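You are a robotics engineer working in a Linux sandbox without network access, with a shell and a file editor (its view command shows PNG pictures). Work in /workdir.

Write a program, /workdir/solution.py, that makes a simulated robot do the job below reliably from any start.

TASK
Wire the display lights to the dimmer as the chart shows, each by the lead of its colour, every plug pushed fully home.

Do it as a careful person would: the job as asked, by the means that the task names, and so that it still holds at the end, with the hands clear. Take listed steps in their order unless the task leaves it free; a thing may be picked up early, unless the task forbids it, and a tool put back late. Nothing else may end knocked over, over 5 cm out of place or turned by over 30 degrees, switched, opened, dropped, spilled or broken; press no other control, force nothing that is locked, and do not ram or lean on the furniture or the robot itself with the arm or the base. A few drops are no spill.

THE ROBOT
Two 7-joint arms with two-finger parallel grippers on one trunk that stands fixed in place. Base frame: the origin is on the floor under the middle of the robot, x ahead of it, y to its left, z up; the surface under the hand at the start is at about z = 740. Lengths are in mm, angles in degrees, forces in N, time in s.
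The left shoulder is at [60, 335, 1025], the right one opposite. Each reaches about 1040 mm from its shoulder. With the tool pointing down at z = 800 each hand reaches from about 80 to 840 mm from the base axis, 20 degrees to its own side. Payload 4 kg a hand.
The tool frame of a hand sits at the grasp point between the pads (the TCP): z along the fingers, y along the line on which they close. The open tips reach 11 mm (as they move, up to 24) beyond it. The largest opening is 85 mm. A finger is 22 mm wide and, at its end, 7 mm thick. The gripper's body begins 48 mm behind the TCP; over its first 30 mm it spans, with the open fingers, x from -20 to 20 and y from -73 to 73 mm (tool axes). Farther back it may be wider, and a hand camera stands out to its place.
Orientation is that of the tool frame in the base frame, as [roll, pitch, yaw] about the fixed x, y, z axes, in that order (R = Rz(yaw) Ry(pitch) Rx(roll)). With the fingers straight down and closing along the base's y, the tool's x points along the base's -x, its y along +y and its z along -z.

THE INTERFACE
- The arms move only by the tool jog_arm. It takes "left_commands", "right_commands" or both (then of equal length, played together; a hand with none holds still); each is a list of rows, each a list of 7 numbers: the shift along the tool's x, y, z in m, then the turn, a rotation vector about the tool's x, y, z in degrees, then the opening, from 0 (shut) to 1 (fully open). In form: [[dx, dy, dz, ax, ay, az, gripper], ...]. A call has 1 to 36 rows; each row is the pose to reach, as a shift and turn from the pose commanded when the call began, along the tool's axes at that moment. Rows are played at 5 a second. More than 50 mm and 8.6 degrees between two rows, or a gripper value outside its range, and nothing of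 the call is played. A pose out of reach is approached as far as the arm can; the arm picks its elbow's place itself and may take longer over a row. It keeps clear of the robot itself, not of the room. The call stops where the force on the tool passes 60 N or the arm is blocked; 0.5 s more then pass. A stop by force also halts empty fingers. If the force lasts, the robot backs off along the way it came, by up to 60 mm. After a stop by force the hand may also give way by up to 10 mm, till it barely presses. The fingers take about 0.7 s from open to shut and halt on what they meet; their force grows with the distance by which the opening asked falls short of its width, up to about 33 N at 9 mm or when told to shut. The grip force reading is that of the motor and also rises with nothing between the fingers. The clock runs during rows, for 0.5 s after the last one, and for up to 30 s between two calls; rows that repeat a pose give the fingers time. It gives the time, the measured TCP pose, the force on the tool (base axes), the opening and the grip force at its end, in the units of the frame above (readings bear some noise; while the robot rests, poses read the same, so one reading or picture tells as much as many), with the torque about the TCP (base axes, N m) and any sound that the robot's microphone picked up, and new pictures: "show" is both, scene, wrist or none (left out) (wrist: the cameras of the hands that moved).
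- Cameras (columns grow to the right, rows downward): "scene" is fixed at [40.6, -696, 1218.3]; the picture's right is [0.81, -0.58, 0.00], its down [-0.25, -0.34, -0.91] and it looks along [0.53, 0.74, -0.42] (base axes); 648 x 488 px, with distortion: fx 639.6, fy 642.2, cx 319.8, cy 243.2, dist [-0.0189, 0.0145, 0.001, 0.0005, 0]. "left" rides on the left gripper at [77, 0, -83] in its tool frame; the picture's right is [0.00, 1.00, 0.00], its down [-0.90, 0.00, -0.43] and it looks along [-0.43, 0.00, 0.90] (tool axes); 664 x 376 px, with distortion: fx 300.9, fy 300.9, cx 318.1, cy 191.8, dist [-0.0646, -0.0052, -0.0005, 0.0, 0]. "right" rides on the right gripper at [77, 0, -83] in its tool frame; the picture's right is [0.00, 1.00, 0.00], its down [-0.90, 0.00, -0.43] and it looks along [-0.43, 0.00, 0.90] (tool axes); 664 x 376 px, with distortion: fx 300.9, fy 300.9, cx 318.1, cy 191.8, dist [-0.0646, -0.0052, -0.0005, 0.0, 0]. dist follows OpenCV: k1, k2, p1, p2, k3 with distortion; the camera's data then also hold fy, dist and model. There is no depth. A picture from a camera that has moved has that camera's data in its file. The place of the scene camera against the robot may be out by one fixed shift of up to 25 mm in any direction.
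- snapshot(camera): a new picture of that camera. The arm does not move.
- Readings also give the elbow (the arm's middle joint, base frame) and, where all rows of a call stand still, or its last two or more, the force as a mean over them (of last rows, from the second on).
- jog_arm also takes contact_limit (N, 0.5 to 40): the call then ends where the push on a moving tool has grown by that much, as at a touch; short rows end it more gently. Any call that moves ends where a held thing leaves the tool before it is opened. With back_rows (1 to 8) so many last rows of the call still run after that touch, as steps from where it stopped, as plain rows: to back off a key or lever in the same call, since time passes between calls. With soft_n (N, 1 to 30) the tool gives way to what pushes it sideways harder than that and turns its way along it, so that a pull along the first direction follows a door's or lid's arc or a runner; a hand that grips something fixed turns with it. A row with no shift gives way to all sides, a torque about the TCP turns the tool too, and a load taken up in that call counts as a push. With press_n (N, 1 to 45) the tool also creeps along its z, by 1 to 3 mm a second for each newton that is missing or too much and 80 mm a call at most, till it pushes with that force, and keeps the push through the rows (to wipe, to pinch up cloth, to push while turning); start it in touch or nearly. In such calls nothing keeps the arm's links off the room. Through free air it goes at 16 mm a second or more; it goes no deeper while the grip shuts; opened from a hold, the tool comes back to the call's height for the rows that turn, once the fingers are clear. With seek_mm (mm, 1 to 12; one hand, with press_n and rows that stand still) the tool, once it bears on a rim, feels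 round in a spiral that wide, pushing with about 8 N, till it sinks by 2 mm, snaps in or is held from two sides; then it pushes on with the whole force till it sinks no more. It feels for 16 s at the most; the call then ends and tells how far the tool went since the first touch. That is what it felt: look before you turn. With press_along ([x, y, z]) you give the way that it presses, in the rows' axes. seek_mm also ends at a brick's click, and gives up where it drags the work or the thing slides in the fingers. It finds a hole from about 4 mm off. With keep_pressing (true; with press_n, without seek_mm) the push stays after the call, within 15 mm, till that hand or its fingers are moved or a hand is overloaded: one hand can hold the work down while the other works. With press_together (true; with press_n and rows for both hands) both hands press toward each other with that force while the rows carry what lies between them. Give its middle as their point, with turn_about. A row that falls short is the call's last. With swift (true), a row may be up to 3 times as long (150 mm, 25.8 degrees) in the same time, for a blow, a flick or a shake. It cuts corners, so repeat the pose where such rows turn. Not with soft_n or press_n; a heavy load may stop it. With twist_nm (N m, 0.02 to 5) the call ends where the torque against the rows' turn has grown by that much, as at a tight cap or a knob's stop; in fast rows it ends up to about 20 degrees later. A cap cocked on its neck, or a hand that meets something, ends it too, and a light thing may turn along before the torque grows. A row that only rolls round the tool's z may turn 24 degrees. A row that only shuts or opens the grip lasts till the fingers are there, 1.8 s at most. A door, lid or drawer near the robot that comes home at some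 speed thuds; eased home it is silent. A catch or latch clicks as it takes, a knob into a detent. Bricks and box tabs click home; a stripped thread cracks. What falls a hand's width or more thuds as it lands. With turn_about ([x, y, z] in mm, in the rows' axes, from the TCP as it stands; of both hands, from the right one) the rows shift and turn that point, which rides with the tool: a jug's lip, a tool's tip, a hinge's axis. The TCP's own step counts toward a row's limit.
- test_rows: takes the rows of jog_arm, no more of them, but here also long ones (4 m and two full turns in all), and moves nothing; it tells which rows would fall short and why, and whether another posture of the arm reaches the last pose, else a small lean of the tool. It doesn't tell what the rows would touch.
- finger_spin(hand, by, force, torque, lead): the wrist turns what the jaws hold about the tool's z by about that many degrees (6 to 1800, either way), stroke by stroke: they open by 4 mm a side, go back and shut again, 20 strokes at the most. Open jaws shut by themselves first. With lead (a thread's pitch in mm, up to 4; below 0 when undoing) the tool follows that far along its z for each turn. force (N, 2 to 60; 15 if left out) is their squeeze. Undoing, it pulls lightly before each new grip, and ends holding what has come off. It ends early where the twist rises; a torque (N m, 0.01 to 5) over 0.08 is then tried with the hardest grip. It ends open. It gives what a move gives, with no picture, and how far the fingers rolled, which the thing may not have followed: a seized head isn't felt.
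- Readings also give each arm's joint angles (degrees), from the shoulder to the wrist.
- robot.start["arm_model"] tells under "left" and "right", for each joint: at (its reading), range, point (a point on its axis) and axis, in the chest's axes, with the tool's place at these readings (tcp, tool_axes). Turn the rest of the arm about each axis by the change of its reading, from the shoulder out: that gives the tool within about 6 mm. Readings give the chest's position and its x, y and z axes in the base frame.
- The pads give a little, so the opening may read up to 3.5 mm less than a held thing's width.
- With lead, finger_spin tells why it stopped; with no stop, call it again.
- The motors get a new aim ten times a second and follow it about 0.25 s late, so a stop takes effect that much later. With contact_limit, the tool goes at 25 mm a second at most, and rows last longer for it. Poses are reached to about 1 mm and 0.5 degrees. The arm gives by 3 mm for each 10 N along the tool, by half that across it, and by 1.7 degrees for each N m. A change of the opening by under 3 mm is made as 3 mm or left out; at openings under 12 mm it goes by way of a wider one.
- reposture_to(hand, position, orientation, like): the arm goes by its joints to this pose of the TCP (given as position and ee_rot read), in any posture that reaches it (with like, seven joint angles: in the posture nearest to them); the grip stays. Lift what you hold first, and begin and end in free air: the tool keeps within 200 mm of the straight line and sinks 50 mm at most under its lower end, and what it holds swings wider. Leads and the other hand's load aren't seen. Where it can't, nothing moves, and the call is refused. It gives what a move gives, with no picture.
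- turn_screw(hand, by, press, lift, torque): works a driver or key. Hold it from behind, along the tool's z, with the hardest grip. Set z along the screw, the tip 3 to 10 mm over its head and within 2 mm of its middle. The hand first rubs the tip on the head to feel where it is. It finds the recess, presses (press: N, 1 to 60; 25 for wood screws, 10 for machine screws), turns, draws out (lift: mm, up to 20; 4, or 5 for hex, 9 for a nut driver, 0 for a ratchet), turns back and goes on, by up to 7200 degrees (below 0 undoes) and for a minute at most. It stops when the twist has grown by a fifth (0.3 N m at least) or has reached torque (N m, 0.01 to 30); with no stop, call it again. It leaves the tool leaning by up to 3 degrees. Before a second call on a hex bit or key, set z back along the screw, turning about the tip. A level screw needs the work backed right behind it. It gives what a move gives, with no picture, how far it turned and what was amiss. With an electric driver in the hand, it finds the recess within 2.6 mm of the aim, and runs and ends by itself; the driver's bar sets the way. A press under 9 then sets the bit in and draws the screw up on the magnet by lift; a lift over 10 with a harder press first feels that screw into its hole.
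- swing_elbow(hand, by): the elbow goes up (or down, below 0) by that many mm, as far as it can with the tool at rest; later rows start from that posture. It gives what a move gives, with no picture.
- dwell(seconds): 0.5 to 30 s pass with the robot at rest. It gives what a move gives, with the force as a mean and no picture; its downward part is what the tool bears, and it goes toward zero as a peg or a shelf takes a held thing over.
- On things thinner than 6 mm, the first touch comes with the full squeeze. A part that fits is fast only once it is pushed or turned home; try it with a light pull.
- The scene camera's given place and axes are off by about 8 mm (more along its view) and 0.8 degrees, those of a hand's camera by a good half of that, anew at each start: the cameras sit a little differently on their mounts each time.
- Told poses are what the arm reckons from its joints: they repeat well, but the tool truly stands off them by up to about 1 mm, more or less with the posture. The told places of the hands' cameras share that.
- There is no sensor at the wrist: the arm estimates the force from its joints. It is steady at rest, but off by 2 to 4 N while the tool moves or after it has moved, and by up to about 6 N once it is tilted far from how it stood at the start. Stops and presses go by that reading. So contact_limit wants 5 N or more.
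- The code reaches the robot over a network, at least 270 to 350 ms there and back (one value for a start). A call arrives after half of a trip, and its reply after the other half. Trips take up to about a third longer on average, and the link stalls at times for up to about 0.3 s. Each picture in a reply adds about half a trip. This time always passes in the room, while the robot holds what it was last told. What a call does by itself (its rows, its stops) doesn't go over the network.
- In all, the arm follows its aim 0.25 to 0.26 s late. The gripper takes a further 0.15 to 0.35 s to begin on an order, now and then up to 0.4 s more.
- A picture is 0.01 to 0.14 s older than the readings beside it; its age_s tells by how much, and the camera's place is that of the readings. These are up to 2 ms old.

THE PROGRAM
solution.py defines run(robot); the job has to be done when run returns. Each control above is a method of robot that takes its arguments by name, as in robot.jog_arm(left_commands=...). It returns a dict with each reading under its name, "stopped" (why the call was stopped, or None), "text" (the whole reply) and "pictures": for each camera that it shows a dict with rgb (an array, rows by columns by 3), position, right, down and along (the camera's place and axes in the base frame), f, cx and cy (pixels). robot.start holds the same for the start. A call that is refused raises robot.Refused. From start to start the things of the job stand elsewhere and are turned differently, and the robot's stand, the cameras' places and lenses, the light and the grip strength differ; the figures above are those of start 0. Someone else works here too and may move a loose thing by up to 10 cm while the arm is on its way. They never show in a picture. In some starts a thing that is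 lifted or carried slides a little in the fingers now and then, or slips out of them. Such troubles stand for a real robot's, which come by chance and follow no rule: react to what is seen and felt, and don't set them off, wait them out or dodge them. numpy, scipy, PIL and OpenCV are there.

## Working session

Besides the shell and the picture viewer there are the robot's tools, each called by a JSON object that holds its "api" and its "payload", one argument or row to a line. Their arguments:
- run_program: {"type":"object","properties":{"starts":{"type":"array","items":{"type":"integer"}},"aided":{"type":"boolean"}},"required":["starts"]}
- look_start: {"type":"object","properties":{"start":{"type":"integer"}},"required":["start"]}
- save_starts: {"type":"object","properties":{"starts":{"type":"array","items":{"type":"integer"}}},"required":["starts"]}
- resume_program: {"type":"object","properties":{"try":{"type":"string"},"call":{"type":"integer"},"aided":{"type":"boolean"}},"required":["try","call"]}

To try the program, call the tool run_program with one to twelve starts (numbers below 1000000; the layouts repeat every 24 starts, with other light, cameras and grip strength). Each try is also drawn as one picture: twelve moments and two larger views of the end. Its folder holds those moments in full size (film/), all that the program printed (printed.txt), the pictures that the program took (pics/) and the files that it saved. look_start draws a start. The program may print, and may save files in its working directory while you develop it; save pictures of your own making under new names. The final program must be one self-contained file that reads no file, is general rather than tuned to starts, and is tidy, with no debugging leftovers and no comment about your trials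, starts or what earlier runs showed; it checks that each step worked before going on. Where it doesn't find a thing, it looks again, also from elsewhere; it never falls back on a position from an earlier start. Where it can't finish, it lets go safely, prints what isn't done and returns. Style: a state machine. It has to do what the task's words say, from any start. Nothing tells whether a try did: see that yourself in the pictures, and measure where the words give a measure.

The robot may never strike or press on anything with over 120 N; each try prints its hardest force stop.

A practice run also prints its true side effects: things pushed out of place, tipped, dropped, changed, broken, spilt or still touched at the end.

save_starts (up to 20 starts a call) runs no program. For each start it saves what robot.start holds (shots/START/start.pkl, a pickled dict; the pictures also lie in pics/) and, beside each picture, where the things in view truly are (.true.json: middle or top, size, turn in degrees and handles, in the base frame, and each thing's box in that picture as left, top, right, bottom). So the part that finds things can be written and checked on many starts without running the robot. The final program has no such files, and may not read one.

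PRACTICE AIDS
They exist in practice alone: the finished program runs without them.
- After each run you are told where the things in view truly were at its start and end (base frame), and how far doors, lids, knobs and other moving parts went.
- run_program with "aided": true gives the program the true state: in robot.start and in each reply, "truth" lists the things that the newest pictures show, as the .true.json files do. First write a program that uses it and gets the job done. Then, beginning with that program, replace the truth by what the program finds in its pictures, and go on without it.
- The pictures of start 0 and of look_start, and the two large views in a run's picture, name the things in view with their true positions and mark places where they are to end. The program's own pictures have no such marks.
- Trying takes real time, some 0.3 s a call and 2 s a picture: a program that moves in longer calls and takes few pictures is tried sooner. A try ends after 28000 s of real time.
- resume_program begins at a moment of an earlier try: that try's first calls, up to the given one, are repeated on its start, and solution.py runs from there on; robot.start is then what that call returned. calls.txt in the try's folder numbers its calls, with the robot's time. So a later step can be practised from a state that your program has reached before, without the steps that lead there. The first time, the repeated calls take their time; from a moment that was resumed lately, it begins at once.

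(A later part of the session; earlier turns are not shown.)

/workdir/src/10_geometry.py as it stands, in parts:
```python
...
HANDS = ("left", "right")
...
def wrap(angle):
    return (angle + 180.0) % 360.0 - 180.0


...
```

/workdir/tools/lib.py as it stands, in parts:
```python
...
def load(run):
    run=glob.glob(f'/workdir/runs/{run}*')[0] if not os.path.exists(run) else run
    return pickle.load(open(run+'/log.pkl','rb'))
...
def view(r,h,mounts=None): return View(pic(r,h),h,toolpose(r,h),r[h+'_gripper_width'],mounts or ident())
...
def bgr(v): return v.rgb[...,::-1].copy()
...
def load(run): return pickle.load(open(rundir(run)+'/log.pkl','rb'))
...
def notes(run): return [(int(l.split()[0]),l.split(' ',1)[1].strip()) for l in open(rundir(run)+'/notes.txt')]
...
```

```bash
cd /workdir && ls runs/012_start0 runs/012_start0/film | head -60; nproc; free -g; cat runs/012_start8/notes.txt | head -120
```

```text
runs/012_start0:
cal2.pkl
calls.txt
film
film.png
log.pkl
notes.txt
pics
printed.txt
solution.py

runs/012_start0/film:
00_0s.png
01_36s.png
02_81s.png
03_118s.png
04_152s.png
05_215s.png
06_278s.png
07_391s.png
08_490s.png
09_610s.png
10_849s.png
11_919s.png
2
               total        used        free      shared  buff/cache   available
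Mem:               3           0           3           0           0           3
Swap:              0           0           0
0 STATE take_posture
3 STATE locate_row
4 STATE measure_sockets
18 row [559.2   0.  740. ] -0.12 [('f', 368.6, 3), ('r', 228.8, 4), ('r', 108.8, 7), ('f', 68.8, 7), ('f', 28.8, 6), ('r', -11.1, 6), ('r', -130.9, 6), ('f', -270.7, 4)]
18 STATE read_chart
18 STATE survey
19 plugs [('red', [315.0, 69.0], -104, 0.87), ('red', [364.0, 54.0], -106, 0.85), ('blu', [444.0, 82.0], 78, 0.85), ('blu', [496.0, 70.0], 76, 0.84), ('yel', [512.0, 144.0], -99, 0.86), ('yel', [461.0, 150.0], -98, 0.82), ('bla', [393.0, -19.0], 115, 0.91), ('bla', [440.0, 6.0], 116, 0.85)]
19 STATE choose
19 STATE approach
19 move left red [314.8  69.2 746. ] -104 shift -4.0 lean 0 roll 0 about 0 pinched 0 trodden 0 direct True -131
21 seen [([311.4, 72.1, 746.0], -107.9, 0.92)]
21 STATE grip
21 grip shift -4.0 pinched 0 trodden 0 direct True
24 gripped 12.0 short -0.3
24 STATE lift
25 STATE carry
26 STATE insert
30 pushed 1 gap 0.4 off [-0.4 -0.3  1.4]  snap None
30 STATE release
32 STATE survey
33 plugs [('red', [389.0, 55.0], 46, 0.88), ('blu', [496.0, 70.0], 76, 0.85), ('blu', [444.0, 82.0], 78, 0.83), ('yel', [512.0, 144.0], -99, 0.86), ('yel', [461.0, 150.0], -98, 0.84), ('bla', [393.0, -18.0], 116, 0.89), ('bla', [439.0, 6.0], 117, 0.83)]
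33 STATE choose
33 STATE approach
33 move left red [389.2  54.8 746. ] 46 shift -4.0 lean 0 roll 0 about 0 pinched 0 trodden 0 direct True 109
35 seen [([388.6, 53.5, 746.0], 44.4, 0.91)]
35 STATE grip
35 grip shift -4.0 pinched 0 trodden 0 direct True
38 gripped 12.0 short -0.2
38 STATE lift
39 STATE carry
40 STATE insert
44 pushed 1 gap -0.9 off [0.9 0.1 0.8]  snap None
44 STATE release
46 STATE survey
47 plugs [('blu', [494.0, 70.0], 80, 0.83), ('blu', [443.0, 82.0], 80, 0.7), ('yel', [512.0, 144.0], -98, 0.86), ('yel', [461.0, 151.0], -98, 0.83), ('bla', [393.0, -18.0], 116, 0.9), ('bla', [439.0, 6.0], 116, 0.84)]
47 STATE choose
47 STATE approach
47 move left blue [494.5  70.3 746. ] 80 shift -4.0 lean 0 roll 0 about 0 pinched 0 trodden 0 direct True 69
49 seen [([494.4, 68.6, 746.0], 77.4, 0.92)]
49 STATE grip
49 grip shift -4.0 pinched 0 trodden 0 direct True
52 gripped 16.0 short -0.3
52 STATE lift
53 STATE carry
54 STATE insert
58 pushed 1 gap 0.4 off [-0.4 -0.2  0.5]  snap None
58 STATE release
60 STATE survey
61 plugs [('blu', [461.0, 103.0], 73, 0.7), ('yel', [513.0, 144.0], -99, 0.85), ('yel', [461.0, 151.0], -99, 0.82), ('bla', [394.0, -18.0], 115, 0.86), ('bla', [439.0, 6.0], 116, 0.8)]
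61 STATE choose
61 STATE approach
61 move right yellow [461.1 150.7 746. ] -99 shift -4.0 lean 0 roll 0 about 0 pinched 0 trodden 0 direct True -271
63 seen [([460.4, 150.0, 746.0], -96.5, 0.9)]
63 STATE grip
63 grip shift -4.0 pinched 0 trodden 0 direct True
66 gripped 16.0 short -0.0
66 STATE lift
67 STATE carry
68 STATE insert
72 pushed 1 gap -0.5 off [0.5 0.8 0.4]  snap None
72 STATE release
74 STATE survey
75 plugs [('blu', [464.0, 107.0], 72, 0.76), ('yel', [458.0, 141.0], 66, 0.85), ('bla', [396.0, -22.0], 116, 0.8), ('bla', [439.0, 6.0], 116, 0.79)]
75 STATE choose
75 STATE approach
75 move left yellow [457.6 141.1 746. ] 66 shift -4.0 lean 0 roll 0 about 0 pinched 2 trodden 34 direct True 29
77 seen [([456.4, 140.1, 746.0], 65.2, 0.89)]
77 STATE grip
77 grip shift 4.0 pinched 0 trodden 0 direct False
80 gripped 16.0 short -0.1
80 STATE lift
81 STATE lay_down
81 place [420. 160. 746.] 65
83 STATE release
85 STATE survey
86 plugs [('blu', [461.0, 108.0], 76, 0.77), ('yel', [421.0, 155.0], 81, 0.84), ('bla', [439.0, 6.0], 115, 0.77), ('bla', [396.0, -20.0], 116, 0.76)]
86 STATE choose
86 STATE approach
86 move left yellow [420.7 154.6 746. ] 81 shift -4.0 lean 0 roll 0 about 0 pinched 0 trodden 0 direct True 29
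88 seen [([419.9, 153.4, 746.0], 80.9, 0.9)]
88 STATE grip
88 grip shift -4.0 pinched 0 trodden 0 direct True
91 gripped 16.0 short 0.3
91 STATE lift
92 STATE carry
93 STATE insert
97 pushed 1 gap 0.8 off [-0.8 -0.2  0.8]  snap None
97 STATE release
99 STATE survey
100 plugs [('blu', [462.0, 108.0], 76, 0.76), ('bla', [394.0, -19.0], 114, 0.89), ('bla', [438.0, 7.0], 116, 0.77)]
100 STATE choose
100 STATE approach
100 move right black [393.9 -19.1 746. ] 114 shift -4.0 lean 10 roll 0 about 0 pinched 0 trodden 0 direct True 229
103 seen [([393.6, -23.1, 746.0], 116.5, 0.85)]
103 STATE grip
103 grip shift -4.0 pinched 0 trodden 43 direct True
106 gripped 12.0 short 0.3
106 STATE lift
107 STATE carry
108 STATE insert
112 pushed 1 gap 4.3 off [-4.3  1.3  0.6]  snap None
112 STATE release
114 STATE survey
115 plugs [('blu', [487.0, 172.0], 58, 0.85), ('bla', [443.0, 17.0], 73, 0.84)]
115 STATE choose
115 STATE approach
115 move left blue [487.2 172.1 746. ] 58 shift -4.0 lean 0 roll 0 about 0 pinched 0 trodden 0 direct True 369
117 seen [([486.3, 171.5, 746.0], 57.4, 0.91)]
117 STATE grip
117 grip shift -4.0 pinched 0 trodden 0 direct True
120 gripped 16.0 short -0.3
120 STATE lift
121 STATE carry
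122 STATE insert
126 pushed 1 gap -0.5 off [0.5 0.2 0.9]  snap None
126 STATE release
128 STATE survey
129 plugs [('bla', [449.0, 22.0], -19, 0.93)]
129 STATE choose
129 STATE approach
```

```bash
cd /workdir && cat runs/012_start0/notes.txt | grep -v STATE | cut -c1-260
```

```text
18 row [558.8   0.  740. ] -0.03 [('f', 319.5, 4), ('r', 179.7, 6), ('r', 59.7, 8), ('f', 19.6, 6), ('f', -20.4, 6), ('r', -60.5, 8), ('r', -180.7, 6), ('f', -320.7, 4)]
19 plugs [('red', [349.0, -13.0], -75, 0.84), ('red', [399.0, 0.0], -75, 0.82), ('blu', [441.0, 5.0], 109, 0.86), ('blu', [490.0, 21.0], 109, 0.85), ('yel', [492.0, 89.0], -85, 0.84), ('yel', [441.0, 85.0], -86, 0.83), ('bla', [305.0, -83.0], 92, 0.92), ('bla'
19 move left red [348.6 -12.6 746. ] -75 shift -4.0 lean 0 roll 0 about 0 pinched 0 trodden 0 direct True -181
21 seen [([348.7, -13.7, 746.0], -75.6, 0.94)]
21 grip shift -4.0 pinched 0 trodden 0 direct True
24 gripped 11.9 short 0.5
30 pushed 1 gap -2.0 off [2.  0.5 0.5]  snap None
33 plugs [('red', [411.0, -6.0], 20, 0.84), ('blu', [441.0, 4.0], 109, 0.88), ('blu', [491.0, 21.0], 108, 0.86), ('yel', [441.0, 86.0], -86, 0.84), ('yel', [492.0, 89.0], -85, 0.84), ('bla', [357.0, -79.0], 93, 0.92), ('bla', [306.0, -82.0], 93, 0.89)]
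33 move left red [411.1  -6.1 746. ] 20 shift -4.0 lean 0 roll 0 about 0 pinched 0 trodden 0 direct True 60
35 seen [([411.2, -6.8, 746.0], 16.5, 0.89)]
35 grip shift -4.0 pinched 0 trodden 0 direct True
38 gripped 11.9 short 0.7
44 pushed 1 gap -1.5 off [1.5 0.1 0.1]  snap None
47 plugs [('blu', [491.0, 21.0], 108, 0.85), ('blu', [441.0, 3.0], 109, 0.76), ('yel', [492.0, 90.0], -88, 0.84), ('yel', [440.0, 85.0], -86, 0.84), ('bla', [356.0, -79.0], 93, 0.91), ('bla', [333.0, -70.0], 85, 0.8)]
47 move right blue [490.7  20.7 746. ] 108 shift -4.0 lean 0 roll 0 about 0 pinched 0 trodden 0 direct True 20
50 seen [([490.5, 22.2, 746.0], 107.0, 0.87)]
50 grip shift -4.0 pinched 0 trodden 0 direct True
53 gripped 15.8 short 0.2
59 pushed 1 gap -2.6 off [2.6 0.6 0.5]  snap None
62 plugs [('blu', [445.0, 40.0], 65, 0.78), ('yel', [492.0, 89.0], -86, 0.84), ('yel', [440.0, 86.0], -86, 0.82), ('bla', [356.0, -79.0], 93, 0.84), ('bla', [334.0, -68.0], 87, 0.8)]
62 move left yellow [492.1  89.3 746. ] -86 shift -4.0 lean 0 roll 0 about 0 pinched 0 trodden 0 direct True -20
64 seen [([492.2, 89.6, 746.0], -86.1, 0.94)]
64 grip shift -4.0 pinched 0 trodden 0 direct True
67 gripped 15.8 short -0.0
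73 pushed 1 gap -0.9 off [0.9 0.  0.4]  snap None
76 plugs [('blu', [444.0, 40.0], 65, 0.68), ('yel', [448.0, 73.0], 58, 0.84), ('bla', [356.0, -79.0], 93, 0.86), ('bla', [333.0, -70.0], 85, 0.8)]
76 move right yellow [447.7  73.3 746. ] 58 shift -4.0 lean 0 roll 0 about 0 pinched 0 trodden 3 direct True -321
78 seen [([447.3, 74.0, 746.0], 57.4, 0.84)]
78 grip shift -4.0 pinched 3 trodden 39 direct True
81 gripped 15.8 short 2.8
87 pushed 1 gap -1.5 off [1.5 0.4 1. ]  snap None
90 plugs [('blu', [441.0, 39.0], 64, 0.81), ('bla', [356.0, -79.0], 94, 0.83), ('bla', [334.0, -72.0], 89, 0.76)]
90 move left black [356.3 -78.6 746. ] 94 shift -4.0 lean 0 roll 0 about 0 pinched 0 trodden 175 direct True -60
92 seen [([332.8, -77.6, 746.0], 87.0, 0.7), ([361.3, -95.1, 746.0], 85.1, 0.62)]
92 move left black [332.8 -77.6 746. ] 87 shift 18.0 lean 0 roll 0 about 0 pinched 0 trodden 99 direct False -60
93 seen [([333.8, -72.6, 746.0], 89.5, 0.76), ([356.5, -81.1, 746.0], 95.6, 0.74)]
93 move left black [333.8 -72.6 746. ] 90 shift 4.0 lean 0 roll 0 about 0 pinched 0 trodden 188 direct False -60
94 seen [([333.4, -72.7, 746.0], 90.4, 0.74)]
94 grip shift 4.0 pinched 0 trodden 182 direct False
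96 give up the fingers met something stopped in row 7 (left hand): the force on the tool changed by as much as was asked; the commanded pose now lies on the row's line, as far along as the tool got
98 plugs [('blu', [440.0, 39.0], 68, 0.81), ('bla', [357.0, -78.0], 95, 0.81), ('bla', [335.0, -68.0], 89, 0.71)]
98 move left black [356.7 -78.4 746. ] 95 shift -4.0 lean 0 roll 0 about 0 pinched 0 trodden 191 direct True -60
100 seen [([334.4, -73.0, 746.0], 89.5, 0.7), ([356.4, -84.3, 746.0], 95.6, 0.69)]
100 move right black [334.4 -73.  746. ] 90 shift 18.0 lean 0 roll 0 about 0 pinched 0 trodden 77 direct False -60
102 seen []
102 give up the plug is not there None
104 plugs [('blu', [441.0, 40.0], 67, 0.81), ('bla', [357.0, -78.0], 94, 0.79), ('bla', [335.0, -71.0], 90, 0.71)]
104 move left black [356.6 -77.7 746. ] 94 shift -4.0 lean 0 roll 0 about 0 pinched 0 trodden 201 direct True -60
106 seen [([356.6, -82.7, 746.0], 93.9, 0.7), ([334.8, -72.7, 746.0], 90.4, 0.68)]
106 grip shift -4.0 pinched 0 trodden 242 direct True
108 give up the fingers met something stopped in row 7 (left hand): the force on the tool changed by as much as was asked; the commanded pose now lies on the row's line, as far along as the tool got
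110 plugs [('blu', [441.0, 39.0], 68, 0.8), ('bla', [357.0, -79.0], 96, 0.77), ('bla', [336.0, -68.0], 88, 0.69)]
110 move left blue [441.3  39.5 746. ] 68 shift 18.0 lean 0 roll 0 about 0 pinched 0 trodden 1 direct False 319
112 seen [([441.6, 38.7, 746.0], 53.9, 0.72)]
112 move left blue [441.6  38.7 746. ] 54 shift 18.0 lean 0 roll 0 about 0 pinched 18 trodden 125 direct False 319
113 seen [([440.1, 39.5, 746.0], 61.8, 0.74)]
113 grip shift 18.0 pinched 0 trodden 79 direct False
116 gripped 16.6 short 0.1
117 place [419.  80. 746.] 61
122 plugs [('blu', [421.0, 85.0], 76, 0.85), ('bla', [356.0, -78.0], 97, 0.69), ('bla', [339.0, -70.0], 77, 0.68)]
122 move left blue [420.7  84.8 746. ] 76 shift -4.0 lean 0 roll 0 about 0 pinched 0 trodden 0 direct True 319
124 seen [([420.3, 85.1, 746.0], 74.8, 0.93)]
124 grip shift -4.0 pinched 0 trodden 0 direct True
127 gripped 15.8 short -0.0
133 pushed 1 gap -0.9 off [0.9 0.1 0.1]  snap None
136 plugs [('bla', [308.0, -70.0], 96, 0.87)]
136 move left black [308.3 -70.1 746. ] 96 shift -4.0 lean 0 roll 0 about 0 pinched 0 trodden 277 direct True -60
138 seen [([311.2, -71.9, 746.0], 93.9, 0.81)]
138 grip shift -4.0 pinched 0 trodden 305 direct True
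140 give up the fingers met something stopped in row 7 (left hand): the force on the tool changed by as much as was asked; the commanded pose now lies on the row's line, as far along as the tool got
142 plugs [('bla', [308.0, -70.0], 96, 0.86)]
142 move right black [308.4 -69.8 746. ] 96 shift -4.0 lean 0 roll 0 about 0 pinched 0 trodden 271 direct True -60
144 seen []
144 give up the plug is not there None
146 plugs [('bla', [309.0, -71.0], 96, 0.86)]
146 move left black [308.8 -71.  746. ] 96 shift -36.0 lean 0 roll 0 about 0 pinched 0 trodden 37 direct False -60
148 seen [([311.3, -74.3, 746.0], 93.9, 0.83)]
148 move left black [311.3 -74.3 746. ] 94 shift 18.0 lean 0 roll 0 about 0 pinched 0 trodden 120 direct False -60
149 seen [([310.1, -72.1, 746.0], 91.3, 0.81)]
149 move left black [310.1 -72.1 746. ] 91 shift -36.0 lean 0 roll 0 about 0 pinched 0 trodden 27 direct False -60
150 seen [([311.7, -74.7, 746.0], 93.9, 0.82)]
150 move left black [311.7 -74.7 746. ] 94 shift -4.0 lean 0 roll 0 about 0 pinched 0 trodden 188 direct True -60
151 seen [([311.2, -73.9, 746.0], 93.9, 0.77)]
151 give up the plug's place is unsure None
153 plugs [('bla', [308.0, -71.0], 96, 0.86)]
153 move right black [308.2 -70.7 746. ] 96 shift 18.0 lean 0 roll 0 about 0 pinched 0 trodden 141 direct False -60
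155 seen []
155 give up the plug is not there None
157 plugs [('bla', [308.0, -70.0], 96, 0.85)]
157 move left black [308.4 -70.1 746. ] 96 shift -28.0 lean 0 roll 0 about 180 pinched 0 trodden 97 direct False -60
159 seen [([311.1, -69.2, 746.0], 93.0, 0.89)]
159 grip shift -28.0 pinched 0 trodden 143 direct False
161 give up the fingers met something stopped in row 7 (left hand): the force on the tool changed by as much as was asked; the commanded pose now lies on the row's line, as far along as the tool got
163 plugs [('bla', [309.0, -71.0], 96, 0.86)]
163 move right black [308.6 -70.8 746. ] 96 shift -18.0 lean 0 roll 0 about 180 pinched 0 trodden 192 direct False -60
165 seen [([310.4, -69.8, 746.0], 93.1, 0.82)]
165 grip shift -18.0 pinched 0 trodden 200 direct False
167 give up the fingers met something stopped in row 6 (right hand): the force on the tool changed by as much as was asked; the commanded pose now lies on the row's line, as far along as the tool got
169 plugs [('bla', [311.0, -66.0], 88, 0.85)]
169 move left black [310.5 -66.4 746. ] 88 shift -4.0 lean 0 roll 0 about 0 pinched 0 trodden 248 direct True -60
171 seen [([311.3, -73.7, 746.0], 93.9, 0.79)]
171 grip shift -4.0 pinched 0 trodden 324 direct True
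173 give up the fingers met something stopped in row 6 (left hand): the force on the tool changed by as much as was asked; the commanded pose now lies on the row's line, as far along as the tool got
175 plugs [('bla', [309.0, -71.0], 95, 0.86)]
175 move right black [308.6 -71.1 746. ] 95 shift 4.0 lean 0 roll 0 about 0 pinched 0 trodden 267 direct False -60
177 seen [([311.8, -73.0, 746.0], 93.9, 0.8)]
177 grip shift 4.0 pinched 0 trodden 332 direct False
179 give up the fingers met something stopped in row 6 (right hand): the force on the tool changed by as much as was asked; the commanded pose now lies on the row's line, as far along as the tool got
181 plugs [('bla', [309.0, -71.0], 94, 0.85)]
181 move left black [309.1 -70.5 746. ] 94 shift 18.0 lean 0 roll 0 about 180 pinched 0 trodden 125 direct False -60
183 seen [([315.2, -70.4, 746.0], 82.6, 0.88)]
183 move left black [315.2 -70.4 746. ] 83 shift -36.0 lean 0 roll 0 about 180 pinched 0 trodden 0 direct False -60
184 seen [([311.0, -71.0, 746.0], 93.9, 0.89)]
184 move left black [311. -71. 746.] 94 shift 18.0 lean 0 roll 0 about 180 pinched 0 trodden 177 direct False -60
185 seen [([311.5, -68.8, 746.0], 93.0, 0.86)]
185 grip shift 18.0 pinched 0 trodden 156 direct False
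187 give up the fingers met something stopped in row 7 (left hand): the force on the tool changed by as much as was asked; the commanded pose now lies on the row's line, as far along as the tool got
189 plugs [('bla', [310.0, -69.0], 89, 0.83), ('bla', [317.0, -95.0], -74, 0.6)]
189 move left black [316.9 -95.  746. ] -74 shift -4.0 lean 0 roll 0 about 0 pinched 0 trodden 93 direct True -60
191 seen [([310.6, -69.7, 746.0], 90.4, 0.81)]
191 move left black [310.6 -69.7 746. ] 90 shift -18.0 lean 0 roll 0 about 0 pinched 0 trodden 201 direct False -60
193 seen [([314.2, -85.8, 746.0], -78.3, 0.77)]
193 move left black [314.2 -85.8 746. ] -78 shift 4.0 lean 0 roll 0 about 0 pinched 0 trodden 159 direct False -60
195 seen [([311.0, -71.2, 746.0], 91.3, 0.82)]
195 move left black [311.  -71.2 746. ] 91 shift -18.0 lean 0 roll 0 about 0 pinched 0 trodden 191 direct False -60
197 seen [([314.0, -84.7, 746.0], -81.8, 0.77)]
197 give up the plug's place is unsure None
199 plugs [('bla', [311.0, -70.0], 90, 0.82), ('bla', [317.0, -95.0], -75, 0.61)]
199 move right black [317.4 -95.  746. ] -75 shift -4.0 lean 0 roll 0 about 0 pinched 0 trodden 96 direct True -60
201 seen [([310.4, -68.8, 746.0], 88.6, 0.8)]
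201 move right black [310.4 -68.8 746. ] 89 shift -18.0 lean 0 roll 0 about 180 pinched 0 trodden 190 direct False -60
202 seen [([310.9, -73.5, 746.0], 117.4, 0.81)]
202 move right black [310.9 -73.5 746. ] 117 shift -12.0 lean 0 roll 0 about 180 pinched 0 trodden 236 direct False -60
203 seen [([308.7, -71.3, 746.0], 120.0, 0.82)]
203 move right black [308.7 -71.3 746. ] 120 shift -36.0 lean 0 roll 0 about 180 pinched 0 trodden 118 direct False -60
204 seen [([311.0, -73.2, 746.0], 115.6, 0.81)]
204 give up the plug's place is unsure None
206 plugs [('bla', [311.0, -70.0], 90, 0.86), ('bla', [317.0, -96.0], -74, 0.6)]
206 move right black [317.3 -95.8 746. ] -74 shift -4.0 lean 0 roll 0 about 0 pinched 0 trodden 87 direct True -60
208 seen [([308.3, -71.1, 746.0], 120.0, 0.78)]
208 move right black [308.3 -71.1 746. ] 120 shift -4.0 lean 0 roll 0 about 0 pinched 0 trodden 296 direct True -60
210 seen [([317.8, -70.8, 746.0], 101.8, 0.74), ([307.3, -71.8, 746.0], 99.1, 0.74)]
210 move right black [317.8 -70.8 746. ] 102 shift -36.0 lean 0 roll 0 about 180 pinched 0 trodden 131 direct False -60
212 seen [([310.9, -73.2, 746.0], 116.6, 0.82)]
212 move right black [310.9 -73.2 746. ] 117 shift -4.0 lean 0 roll 0 about 0 pinched 0 trodden 276 direct True -60
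214 seen [([312.5, -75.4, 746.0], 116.5, 0.77)]
214 grip shift -4.0 pinched 0 trodden 290 direct True
216 give up the fingers met something stopped in row 6 (right hand): the force on the tool changed by as much as was asked; the commanded pose now lies on the row's line, as far along as the tool got
218 plugs [('bla', [310.0, -67.0], 87, 0.84)]
218 move left black [310.3 -67.5 746. ] 87 shift -36.0 lean 0 roll 0 about 180 pinched 0 trodden 109 direct False -60
220 seen [([310.6, -69.7, 746.0], 89.5, 0.83)]
220 grip shift -28.0 pinched 0 trodden 130 direct False
222 give up the fingers met something stopped in row 7 (left hand): the force on the tool changed by as much as was asked; the commanded pose now lies on the row's line, as far along as the tool got
224 plugs [('bla', [310.0, -68.0], 88, 0.83), ('bla', [317.0, -95.0], -73, 0.61)]
224 move left black [316.6 -94.7 746. ] -73 shift -4.0 lean 0 roll 0 about 0 pinched 0 trodden 101 direct True -60
226 seen [([305.3, -70.8, 746.0], 100.0, 0.8), ([316.6, -68.6, 746.0], 104.4, 0.77), ([316.3, -96.6, 746.0], -80.0, 0.65)]
226 move left black [305.3 -70.8 746. ] 100 shift -36.0 lean 0 roll 0 about 0 pinched 0 trodden 108 direct False -60
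228 seen [([310.6, -75.7, 746.0], 91.3, 0.8)]
228 grip shift -36.0 pinched 0 trodden 104 direct False
231 gripped 3.2 short 1.9
232 place [379. -60. 746.] 91
237 plugs [('bla', [379.0, -55.0], 92, 0.9), ('bla', [324.0, -87.0], 113, 0.86)]
237 move left black [378.7 -54.6 746. ] 92 shift -4.0 lean 0 roll 0 about 0 pinched 0 trodden 0 direct True -60
239 seen [([378.3, -56.7, 746.0], 93.0, 0.93)]
239 grip shift -4.0 pinched 0 trodden 0 direct True
242 gripped 11.9 short 0.1
248 pushed 1 gap -0.3 off [0.3 0.3 0.5]  snap None
251 plugs [('bla', [322.0, -84.0], 133, 0.88)]
251 move right black [321.8 -83.9 746. ] 133 shift -36.0 lean 0 roll 0 about 180 pinched 0 trodden 110 direct False 180
253 seen [([319.1, -84.2, 746.0], 133.0, 0.91)]
253 grip shift -36.0 pinched 0 trodden 91 direct False
256 gripped 3.2 short 1.9
257 place [379. -60. 746.] 133
262 plugs [('bla', [379.0, -59.0], 130, 0.92)]
262 move right black [379.5 -59.5 746. ] 130 shift -4.0 lean 0 roll 0 about 0 pinched 0 trodden 0 direct True 180
265 seen [([379.9, -59.6, 746.0], 132.1, 0.86)]
265 grip shift -4.0 pinched 0 trodden 0 direct True
268 gripped 11.9 short 0.0
274 pushed 1 gap -0.5 off [0.5 0.7 0.5]  snap None
```

View /workdir/runs/012_start0/film.png

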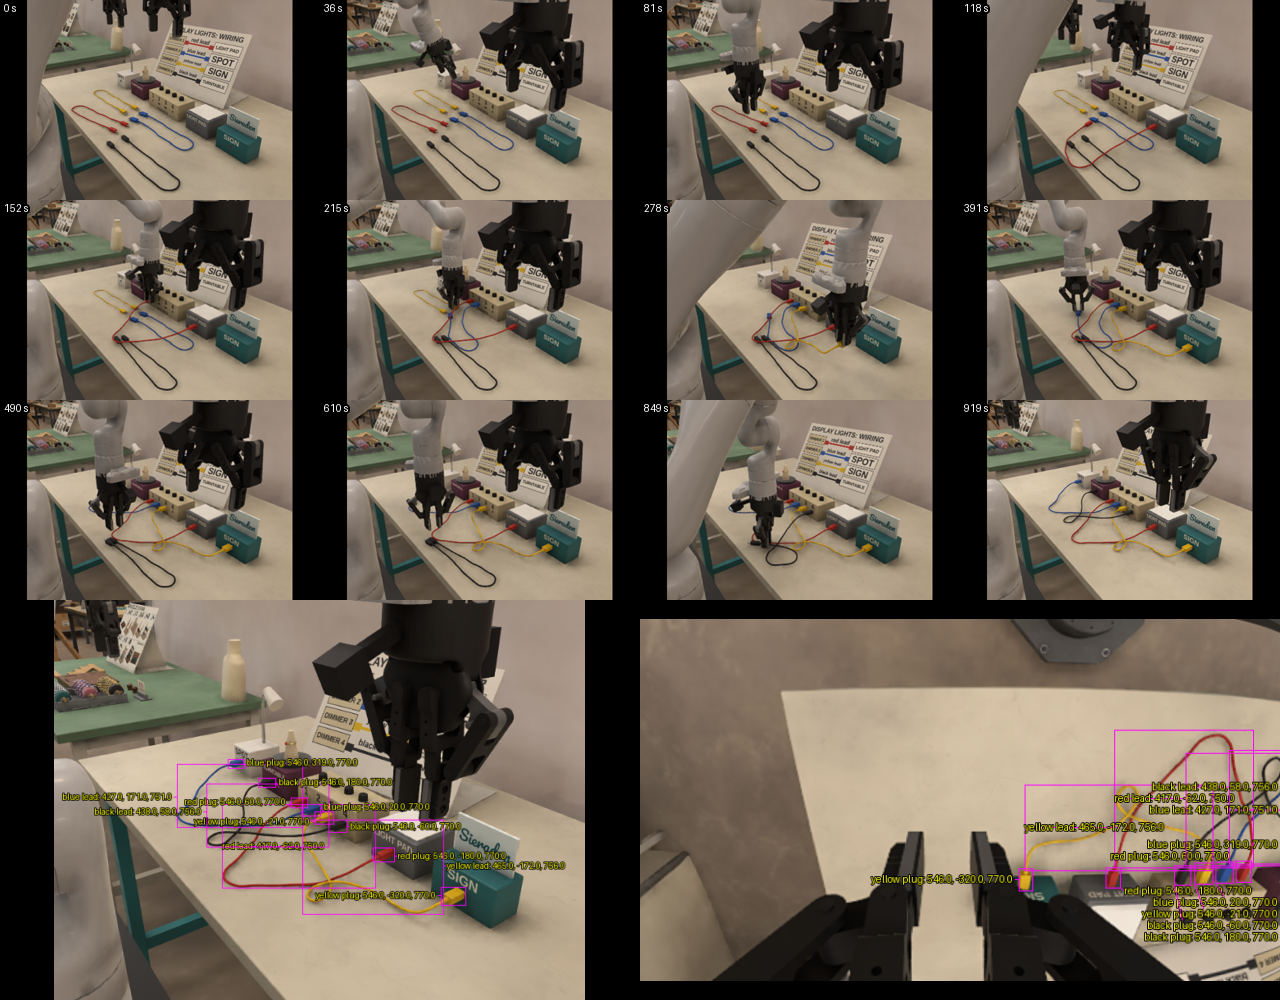

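```bash
cd /workdir && cat tools/tile.py tools/t_plug.py tools/times.py && cat > /tmp/a.py <<'E'
exec(open('/workdir/tools/lib.py').read())
L=load('012_start0')
ims=[]
for i in (19,33,47,62,76,90):
    ims.append(bgr(view(L[i],'left')))
cv2.imwrite('view/a.png',np.vstack([np.hstack(ims[k:k+2]) for k in (0,2,4)]))
print(L[19]['truth'])
E
python /tmp/a.py | cut -c1-3000
```

```text
import sys, numpy as np, cv2
def tile(ims,cols,labels=None):
    H=max(i.shape[0] for i in ims);W=max(i.shape[1] for i in ims)
    rows=(len(ims)+cols-1)//cols
    out=np.zeros((rows*H,cols*W,3),np.uint8)
    for k,i in enumerate(ims):
        i=i.copy()
        if i.ndim==2: i=cv2.cvtColor(i,cv2.COLOR_GRAY2BGR)
        if labels: cv2.putText(i,str(labels[k]),(3,16),0,0.55,(0,0,255),2)
        out[k//cols*H:k//cols*H+i.shape[0],k%cols*W:k%cols*W+i.shape[1]]=i
    return out
if __name__=='__main__':
    fs=sys.argv[3:]
    cv2.imwrite(sys.argv[1],tile([cv2.imread(f) for f in fs],int(sys.argv[2]),[f.split('/')[-1][:-4] for f in fs]))
from lib import *
import time
W={'red':12,'black':12,'blue':16,'yellow':16}
def truth(s):
    T={}
    for c in ('scene','left','right'):
        for t in json.load(open(f'/workdir/shots/{s}/pics/000_{c}.true.json'))['things']:
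            if 'plug' in t['name']: T[tuple(t['centre'])]=(t['name'].split()[0],np.array(t['centre']),t['yaw']+90)
    return list(T.values())
def draw(im,v,p,col=(0,255,0)):
    q=v.project(p.pose.apply([[23,0,0],[14,p.width/2,6],[-13,p.width/2,6],[-13,-p.width/2,6],[14,-p.width/2,6]]))
    cv2.polylines(im,[np.round(q*16).astype(np.int32)],True,col,1,cv2.LINE_AA,4)
if __name__=='__main__':
  ims=[]
  for run in sys.argv[2:]:
    L=load(run); row,m,S=pickle.load(open(glob.glob(f'/workdir/runs/{run}*')[0]+'/cal.pkl','rb')); T=truth(int(run.split('start')[1])%24)
    for k in eval(sys.argv[1]):
      for h in L[k]['pictures']:
        if h=='scene': continue
        t=time.time(); v=view(L[k],h,m); s=Sight(v,row,[]); im=bgr(v); out=[]
        for c in W:
            for p in s.plugs(c,W[c]):
                draw(im,v,p)
                e=min([(np.linalg.norm(p.pose.p[:2]-x[:2]),wrap(p.pose.yaw-y)) for n,x,y in T if n==c],default=(99,0))
                out.append('%s %.2f/%.1f/%.0f'%(c[:3],p.score,*e))
        print(run[4:],k,h[0],'%.1fs'%(time.time()-t),' '.join(out)); ims.append(im)
  cv2.imwrite('view/a.png',tile(ims[:8],2))
from lib import *
for run in sys.argv[1:]:
    L=load(run); N=[(k,t.split()[1]) for k,t in notes(run) if t.startswith('STATE')]+[(len(L)-1,'end')]
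    T=Counter();C=Counter()
    for (a,s),(b,_) in zip(N,N[1:]): T[s]+=L[b]['time']-L[a]['time']; C[s]+=1
    print(run,round(L[-1]['time']),{s:(round(T[s]),C[s]) for s in T})
[{'name': 'red lead', 'centre': [337.0, 130.0, 743.0], 'corners': [[344.0, 6.0, 746.0], [394.0, 20.0, 746.0], [328.0, 236.0, 742.0], [293.0, 224.0, 742.0]], 'top_z': 746.0}, {'name': 'red plug', 'centre': [349.0, -14.0, 746.0], 'size': [12.0, 12.0, 46.0], 'yaw': -165.0, 'tilt': 90, 'foot_top_z': [740.0, 752.0]}, {'name': 'red plug', 'centre': [399.0, 0.0, 746.0], 'size': [12.0, 12.0, 46.0], 'yaw': -165.0, 'tilt': 90, 'foot_top_z': [740.0, 752.0]}, {'name': 'blue lead', 'centre': [486.0, -126.0, 743.0], 'corners': [[471.0, -229.0, 742.0], [512.0, -222.0, 742.0], [497.0, 1.0, 746.0], [448.0, -14.0, 746.0]], 'top_z': 746.0}, {'name': 'blue plug', 'centre': [441.0, 6.0, 746.0], 'size': [16.0, 12.0, 46.0], 'yaw': 18.0, 'tilt': 90, 'foot_top_z': [740.0, 752.0]}, {'name': 'blue plug', 'centre': [491.0, 21.0, 746.0], 'size': [16.0, 12.0, 46.0], 'yaw': 18.0, 'tilt': 90, 'foot_top_z': [740.0, 752.0]}, {'name': 'yellow lead', 'centre': [456.0, 229.0, 743.0], 'corners': [[439.0, 106.0, 746.0], [491.0, 110.0, 746.0], [470.0, 331.0, 742.0], [429.0, 331.0, 742.0]], 'top_z': 746.0}, {'name': 'yellow plug', 'centre': [441.0, 85.0, 746.0], 'size': [16.0, 12.0, 46.0], 'yaw': -176.0, 'tilt': 90, 'foot_top_z': [740.0, 752.0]}, {'name': 'yellow plug', 'centre': [493.0, 89.0, 746.0], 'size': [16.0, 12.0, 46.0], 'yaw': -176.0, 'tilt': 90, 'foot_top_z': [740.0, 752.0]}, {'name': 'black lead', 'centre': [342.0, -224.0, 743.0], 'corners': [[332.0, -328.0, 742.0], [369.0, -327.0, 742.0], [359.0, -101.0, 746.0], [307.0, -106.0, 746.0]], 'top_z': 746.0}, {'name': 'black plug', 'centre': [305.0, -84.0, 746.0], 'size': [12.0, 12.0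, 46.0], 'yaw': 4.0, 'tilt': 90, 'foot_top_z': [740.0, 752.0]}, {'name': 'black plug', 'centre': [357.0, -80.0, 746.0], 'size': [12.0, 12.0, 46.0], 'yaw': 4.0, 'tilt': 90, 'foot_top_z': [740.0, 752.0]}, {'name': 'wiring chart', 'centre': [826.0, 101.0, 873.0], 'size': [420.0, 193.0, 265.0], 'yaw': -82.0, 'tilt': 0, 'foot_top_z': [740.0, 1005.0]}]
```

View /workdir/view/a.png

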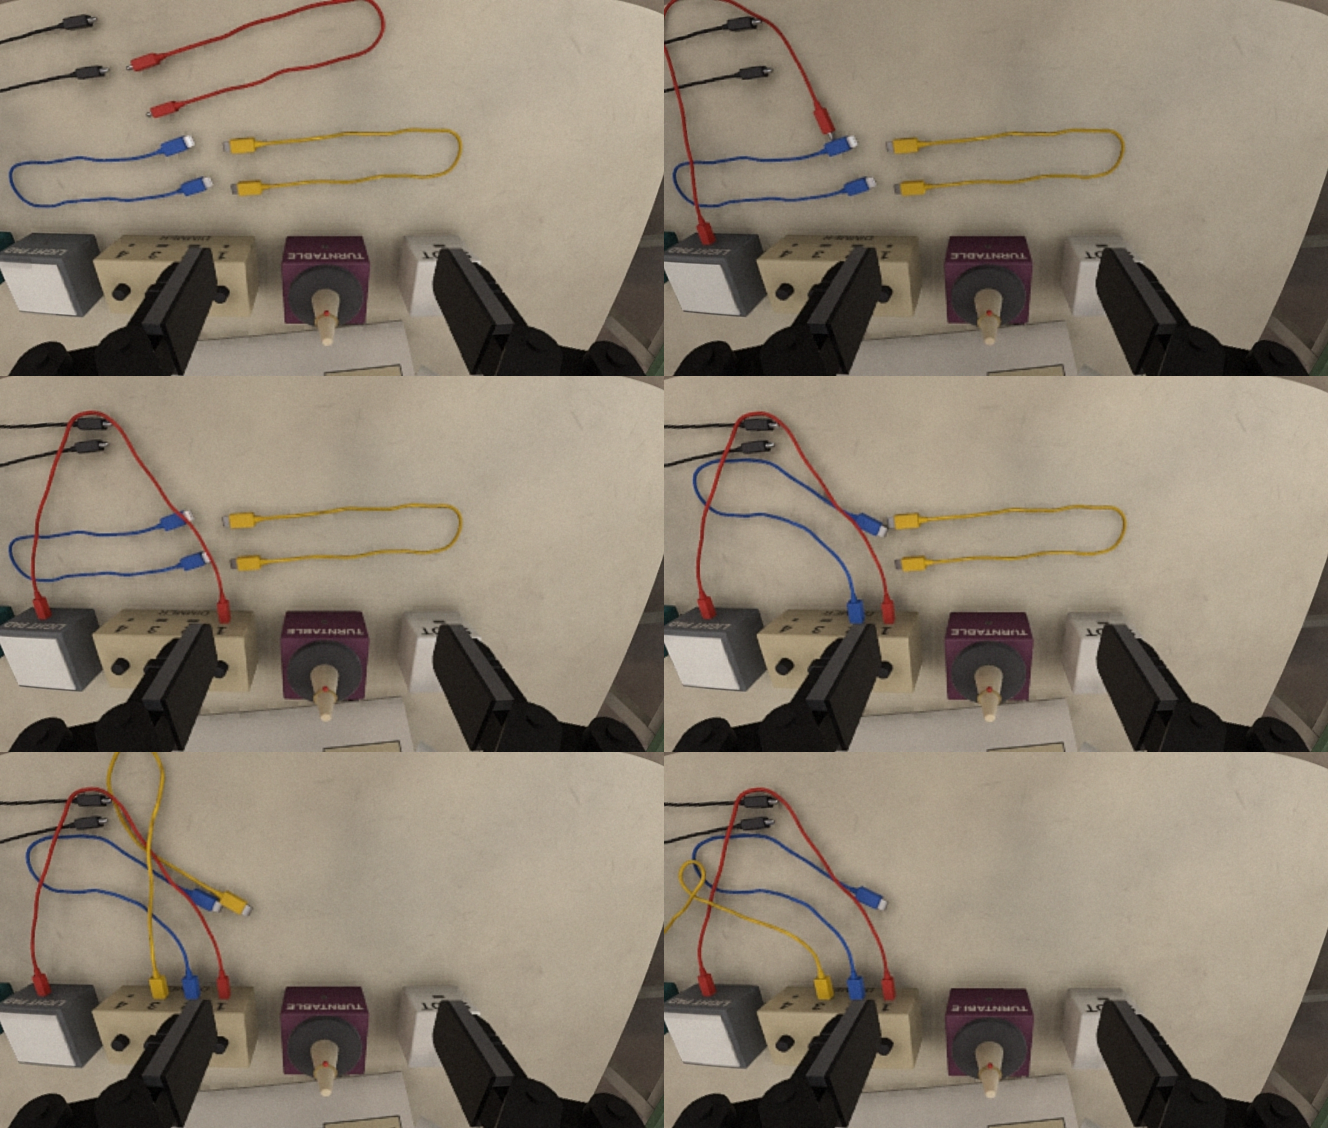

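```bash
cd /workdir && grep -n -B3 "did not get" runs/012_start*/notes.txt | cut -c1-300; cat > /tmp/a.py <<'E'
exec(open('/workdir/tools/lib.py').read())
L=load('012_start21')
k=[i for i,t in notes('012_start21') if 'did not get' in t][0]
for i in range(k-3,k+2):
    print(i,L[i]['right_position'],L[i]['right_ee_rot'],L[i]['right_joint angles'],L[i]['right_elbow'],L[i]['stopped'])
print(L[k]['text'])
print([ (j['range']) for j in L[0]['arm_model']['right']['joints']] if isinstance(L[0]['arm_model']['right'],dict) and 'joints' in L[0]['arm_model']['right'] else L[0]['arm_model']['right'])
for r in ('012_start0','012_start8','012_start21'):
    L=load(r)
    for h in HANDS:
        J=np.array([x[h+'_joint angles'] for x in L[4:]]); print(r,h,J.min(0),J.max(0))
E
python /tmp/a.py | cut -c1-1200
```

```text
runs/012_start21/notes.txt-198-197 STATE choose
runs/012_start21/notes.txt-199-197 STATE approach
runs/012_start21/notes.txt-200-197 move right yellow [684.3 -34.  746. ] 24 shift -36.0 lean 10 roll 0 about 0 pinched 1 trodden 119 direct False -120
runs/012_start21/notes.txt:201:199 give up the arm did not get there None
--
runs/012_start21/notes.txt-283-246 seen [([668.9, -43.5, 746.0], 18.2, 0.65)]
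runs/012_start21/notes.txt-284-246 STATE approach
runs/012_start21/notes.txt-285-246 move left yellow [668.9 -43.5 746. ] 18 shift -28.0 lean -15 roll 0 about 180 pinched 112 trodden 157 direct False -120
runs/012_start21/notes.txt:286:248 give up the arm did not get there None
--
runs/012_start21/notes.txt-302-258 seen [([668.4, -43.4, 746.0], 17.4, 0.64)]
runs/012_start21/notes.txt-303-258 STATE approach
runs/012_start21/notes.txt-304-258 move left yellow [668.4 -43.4 746. ] 17 shift -28.0 lean -15 roll 0 about 180 pinched 112 trodden 168 direct False -120
runs/012_start21/notes.txt:305:260 give up the arm did not get there None
--
runs/012_start21/notes.txt-355-293 seen [([670.2, -44.5, 746.0], 21.8, 0.63)]
runs/012_start21/notes.txt-356-293 STATE approach
runs/012_start21/notes.txt-357-293 move left yellow [670.2 -44.5 746. ] 22 shift -28.0 lean -15 roll 0 about 180 pinched 112 trodden 158 direct False -120
runs/012_start21/notes.txt:358:295 give up the arm did not get there None
--
runs/012_start21/notes.txt-374-304 seen [([669.9, -44.0, 746.0], 21.8, 0.64)]
runs/012_start21/notes.txt-375-304 STATE approach
runs/012_start21/notes.txt-376-304 move left yellow [669.9 -44.  746. ] 22 shift -28.0 lean -15 roll 0 about 180 pinched 97 trodden 140 direct False -120
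runs/012_start21/notes.txt:377:306 give up the arm did not get there None
196 [329.9, -439.5, 1030.3] [-179.8, -0.1, 179.9] [-96.1, 24.4, -98.8, 108.8, -155.0, -76.6, -9.9] [30.1, -496.1, 1411.1] None
197 [629.3, -429.7, 1000.1] [-179.7, -5.0, 180.0] [-28.4, 53.5, -58.9, 48.8, -137.1, -99.4, -11.9] [350.8, -497.1, 1279.0] None
198 [629.3, -429.5, 1000.3] [-179.7, -4.9, 180.0] [-28.4, 53.5, -58.9, 48.9, -137.1, -99.4, -12.0] [349.9, -497.0, 1280.0] None
199 [645.6, -49.3, 839.3] [179.9, 10.1, -156.2] [2.3, 61.8, -55.8, 68.2, -124.8, -65.0, -33.9] [428.0, -323.1, 1229.1] None
200 [646.1, -49.5, 965.9] [179.9, 10.1, -156.2] [3.5, 54.8, -61.0, 57.0, -129.9, -79.9, -27.4] [400.9, -318.1, 1272.1] None
time: 656.4
left_position: [329.7, 439.0, 1029.2]
left_ee_rot: [-179.8, -0.1, -179.7]
left_force: [-1.4, -0.4, -1.1]
left_moment: [0.1, -0.08, -0.08]
left_gripper_width: 85.2
left_finger_force: 0.1
left_joint angles: [-95.7, 25.2, -99.0, 108.9, -154.6, -76.8, -10.8]
left_elbow: [29.9, 501.0, 1408.1]
right_position: [645.6, -49.3, 839.3]
right_ee_rot: [179.9, 10.1, -156.2]
right_force: [-1.7, 0.6, 1.7]
right_moment: [-0.2, -0.12, -0.09]
right_gripper_width: 26.4
right_finger_force: 0.0
right_joint angles: [2.3, 61.8, -55.8, 68.2, -124.8, -65.0, -33.9]
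right_elbow: [428.0, -323.1, 1229.1]
right joints allow a turn about the tool's z of: [170.0, -210.0]
chest position: [0.0, -0.1, 1024.9]
chest axes: [[1.0, 0.0, 0.0], [0.0, 1.0, 0.0], [0.0, 0.0, 1.0]]
{'at': [-51.11, 38.01, -91.77, 93.11, 37.95, 88.62, 137.77], 'range': [[-175.0, 175.0], [-126.0, 126.0], [-175.0, 175.0], [2.0, 145.0], [-175.0, 175.0], [-117.0, 117.0], [-175.0, 175.0]], 'point': [[60.0, -330.0, -128.4], [55.8, -333.4, 0.0], [132.2, -438.2, 165.7], [210.2, -535.3, 335.4], [361.3, -391.5, 334.4], [439.6, -320.3, 331.9], [439.4, -320.0, 164.4]], 'axis': [[0.0, 0.0, 1.0], [0.7784, 0.6278, 0.0], [-0.3866, 0.4794, -0.7879], [-0.5185, 0.5935, 0.6156], [-0.7405, -0.6716, 0.0237], [-0.6718, 0.7408, 0.001], [0.0005, -0.0009, 1.0]], 'slides': [False, False, False, False, False, False, False], 'tcp': [439.3, -319.8, 22.4], 'tool_axes': [[-1.0, 0.0005, 0.0005], [0.0005, 1.0, 0.0009], [-0.0005, 0.0009, -1.0]]}
012_start0 left [-102.3    4.3 -108.5   27.6 -175.5  -96.1 -176. ] [  49.5   75.8  -20.7  123.7 -117.2  -19.2   18.2]
012_start0 right [-101.     4.4 -103.7   27.5 -175.2  -98.2 -162.7] [  38.    76.9  -24.3  124.1 -105.8  -21.8   37. ]
012_start8 left [-104.2    6.3  -97.2   31.5 -173.2  -95.6 -140.4] [  33.1   70.2  -26.4  123.  -109.5  -19.8   15.2]
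012_start8 right [-101.1   12.2 -100.4   26.6 -167.1  -91.9 -162.2] [  45.2   76.5  -24.7  123.9 -111.2  -21.1   28.9]
012_start21 left [ -99.7    4.5 -110.6    1.2 -174.9 -108.4 -131.8] [  33.5   76.6  -30.5  109.3 -101.1  -37.6  100.3]
012_start21 right [-101.2   12.6 -101.1   27.6 -166.6 -100.5 -119.9] [  20.1   73.2  -34.5  109.3 -115.   -39.    17.7]
```

```bash
cd /workdir && cat dev/ex7.py && cat > /tmp/a.py <<'E'
exec(open('/workdir/tools/lib.py').read())
for s in range(24):
    T={}
    for c in ('scene','left','right'):
        for t in json.load(open(f'/workdir/shots/{s}/pics/000_{c}.true.json'))['things']:
            T[t['name']+str(t.get('centre'))]=t
    ch=[t for t in T.values() if 'chart' in t['name']]
    pl=sorted([(t['name'][:3],int(t['centre'][0]),int(t['centre'][1]),int(wrap(t['yaw']+90))) for t in T.values() if 'plug' in t['name']])
    print(s,[(t['centre'][:2],t['yaw']) for t in ch],' '.join('%s%d,%d,%d'%p for p in pl))
E
python /tmp/a.py
```

```text
def run(robot):
    robot=_Recorder(robot)
    try:
        arms=Arms(robot)
        arms.move(**{h:[Pose(np.array([420,SIDE[h]*300,1080.]),tool_axes(0))] for h in HANDS})
        for h in HANDS:
            s=SIDE[h]
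            for n,(x,y,z,yaw,lean) in enumerate([(420,300,1080,0,0),(450,335,1120,-20,25),(400,220,1060,-30,10),(480,380,1100,-40,35),(380,380,1100,30,0)]):
                p=Pose(np.array([x,s*y,z],float),tool_axes(s*yaw,lean))
                arms.go(h,p); j=arms.joints(h); t=arms.reply['time']
                arms.take_working_posture(h,p)
                print(h,n,j.round(),arms.joints(h).round(),round(arms.reply['time']-t),arms.is_at(h,p))
                if arms.in_working_posture(h): break
    finally: robot.save()
0 [([826.0, 101.0], -82.0)] bla305,-84,94 bla357,-80,94 blu441,6,108 blu491,21,108 red349,-14,-75 red399,0,-75 yel441,85,-86 yel493,89,-86
1 [([882.0, 67.0], -93.0)] bla455,-224,82 bla504,-237,73 blu549,-142,76 blu599,-155,76 red456,63,-73 red506,79,-73 yel572,52,-62 yel618,76,-62
2 [([789.0, 167.0], -87.0)] bla348,-100,109 bla397,-83,109 blu416,69,96 blu468,74,96 red324,161,-69 red373,179,-69 yel479,231,-99 yel530,223,-99
3 [] bla490,51,52 bla531,19,52 blu560,89,124 blu603,119,124 red552,275,-103 red603,264,-103 yel614,187,-101 yel665,177,-101
4 [] bla418,-153,95 bla470,-148,95 blu573,-48,95 blu625,-44,95 red449,-84,-65 red496,-62,-65 yel573,20,-69 yel622,39,-69
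5 [([874.0, -55.0], -84.0)] bla501,-117,90 bla553,-117,92 blu464,-31,91 blu516,-33,91 red365,146,-85 red417,151,-85 yel443,81,-113 yel491,60,-113
6 [] bla497,-163,121 bla543,-138,119 blu595,-111,110 blu643,-88,105 red604,206,-78 red655,216,-78 yel614,102,-104 yel664,90,-104
7 [] bla570,-43,105 bla620,-29,105 blu598,-112,62 blu644,-136,62 red497,26,-54 red539,56,-54 yel597,124,-92 yel649,123,-92
8 [([831.0, 73.0], -84.0)] bla393,-19,118 bla439,5,118 blu443,82,77 blu494,71,77 red311,71,-107 red361,56,-107 yel460,151,-97 yel512,144,-97
9 [] bla458,-80,105 bla508,-66,105 blu573,-43,122 blu617,-16,122 red479,15,-64 red526,38,-64 yel565,106,-96 yel616,100,-96
10 [] bla351,-193,93 bla403,-191,93 blu485,-251,86 blu537,-255,86 red415,-14,-115 red462,-37,-116 yel524,17,-58 yel565,47,-53
11 [] bla447,-119,60 bla518,-173,43 blu511,-18,73 blu562,-29,75 red482,59,-72 red532,75,-72 yel582,31,-91 yel634,30,-91
12 [] bla421,-55,76 bla470,-70,68 blu537,-76,55 blu585,-99,58 red477,131,-129 red518,99,-129 yel537,231,-130 yel577,198,-130
13 [] bla430,-59,78 bla480,-70,78 blu574,-101,103 blu624,-89,103 red404,199,-117 red458,190,-117 yel533,110,-62 yel579,134,-63
14 [] bla503,-259,78 bla554,-270,78 blu525,-85,102 blu575,-75,102 red508,-18,-79 red559,-9,-79 yel567,57,-87 yel619,60,-87
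15 [] bla456,-54,96 bla508,-49,96 blu414,55,112 blu462,74,112 red499,208,-89 red551,210,-89 yel520,97,-109 yel569,79,-109
16 [] bla444,-256,70 bla493,-273,70 blu480,-129,114 blu528,-107,114 red422,16,-97 red472,23,-93 yel535,-12,-79 yel586,-2,-78
17 [] bla450,-211,62 bla496,-236,62 blu539,-56,84 blu591,-61,84 red440,-55,-84 red492,-49,-84 yel569,97,-94 yel621,94,-94
18 [] bla574,-63,97 bla625,-55,97 blu618,-173,97 blu666,-166,93 red488,118,-103 red547,75,-107 yel551,7,-69 yel599,28,-73
19 [] bla419,-176,65 bla466,-198,65 blu571,-143,113 blu619,-123,113 red466,96,-54 red494,112,-71 yel474,-70,-67 yel527,-61,-73
20 [] bla393,-287,116 bla440,-271,113 blu524,-205,88 blu573,-217,81 red400,-123,-61 red445,-98,-61 yel491,-61,-86 yel542,-57,-86
21 [] bla499,-243,53 bla540,-274,53 blu564,-64,73 blu613,-79,73 red465,28,-122 red509,0,-122 yel632,13,-123 yel676,-15,-123
22 [] bla366,-21,83 bla418,-28,83 blu526,-145,69 blu574,-163,69 red412,138,-96 red464,133,-96 yel536,62,-120 yel581,36,-120
23 [] bla554,12,73 bla607,18,79 blu554,-62,82 blu604,-74,77 red429,101,-106 red479,86,-106 yel543,112,-111 yel592,93,-111
```

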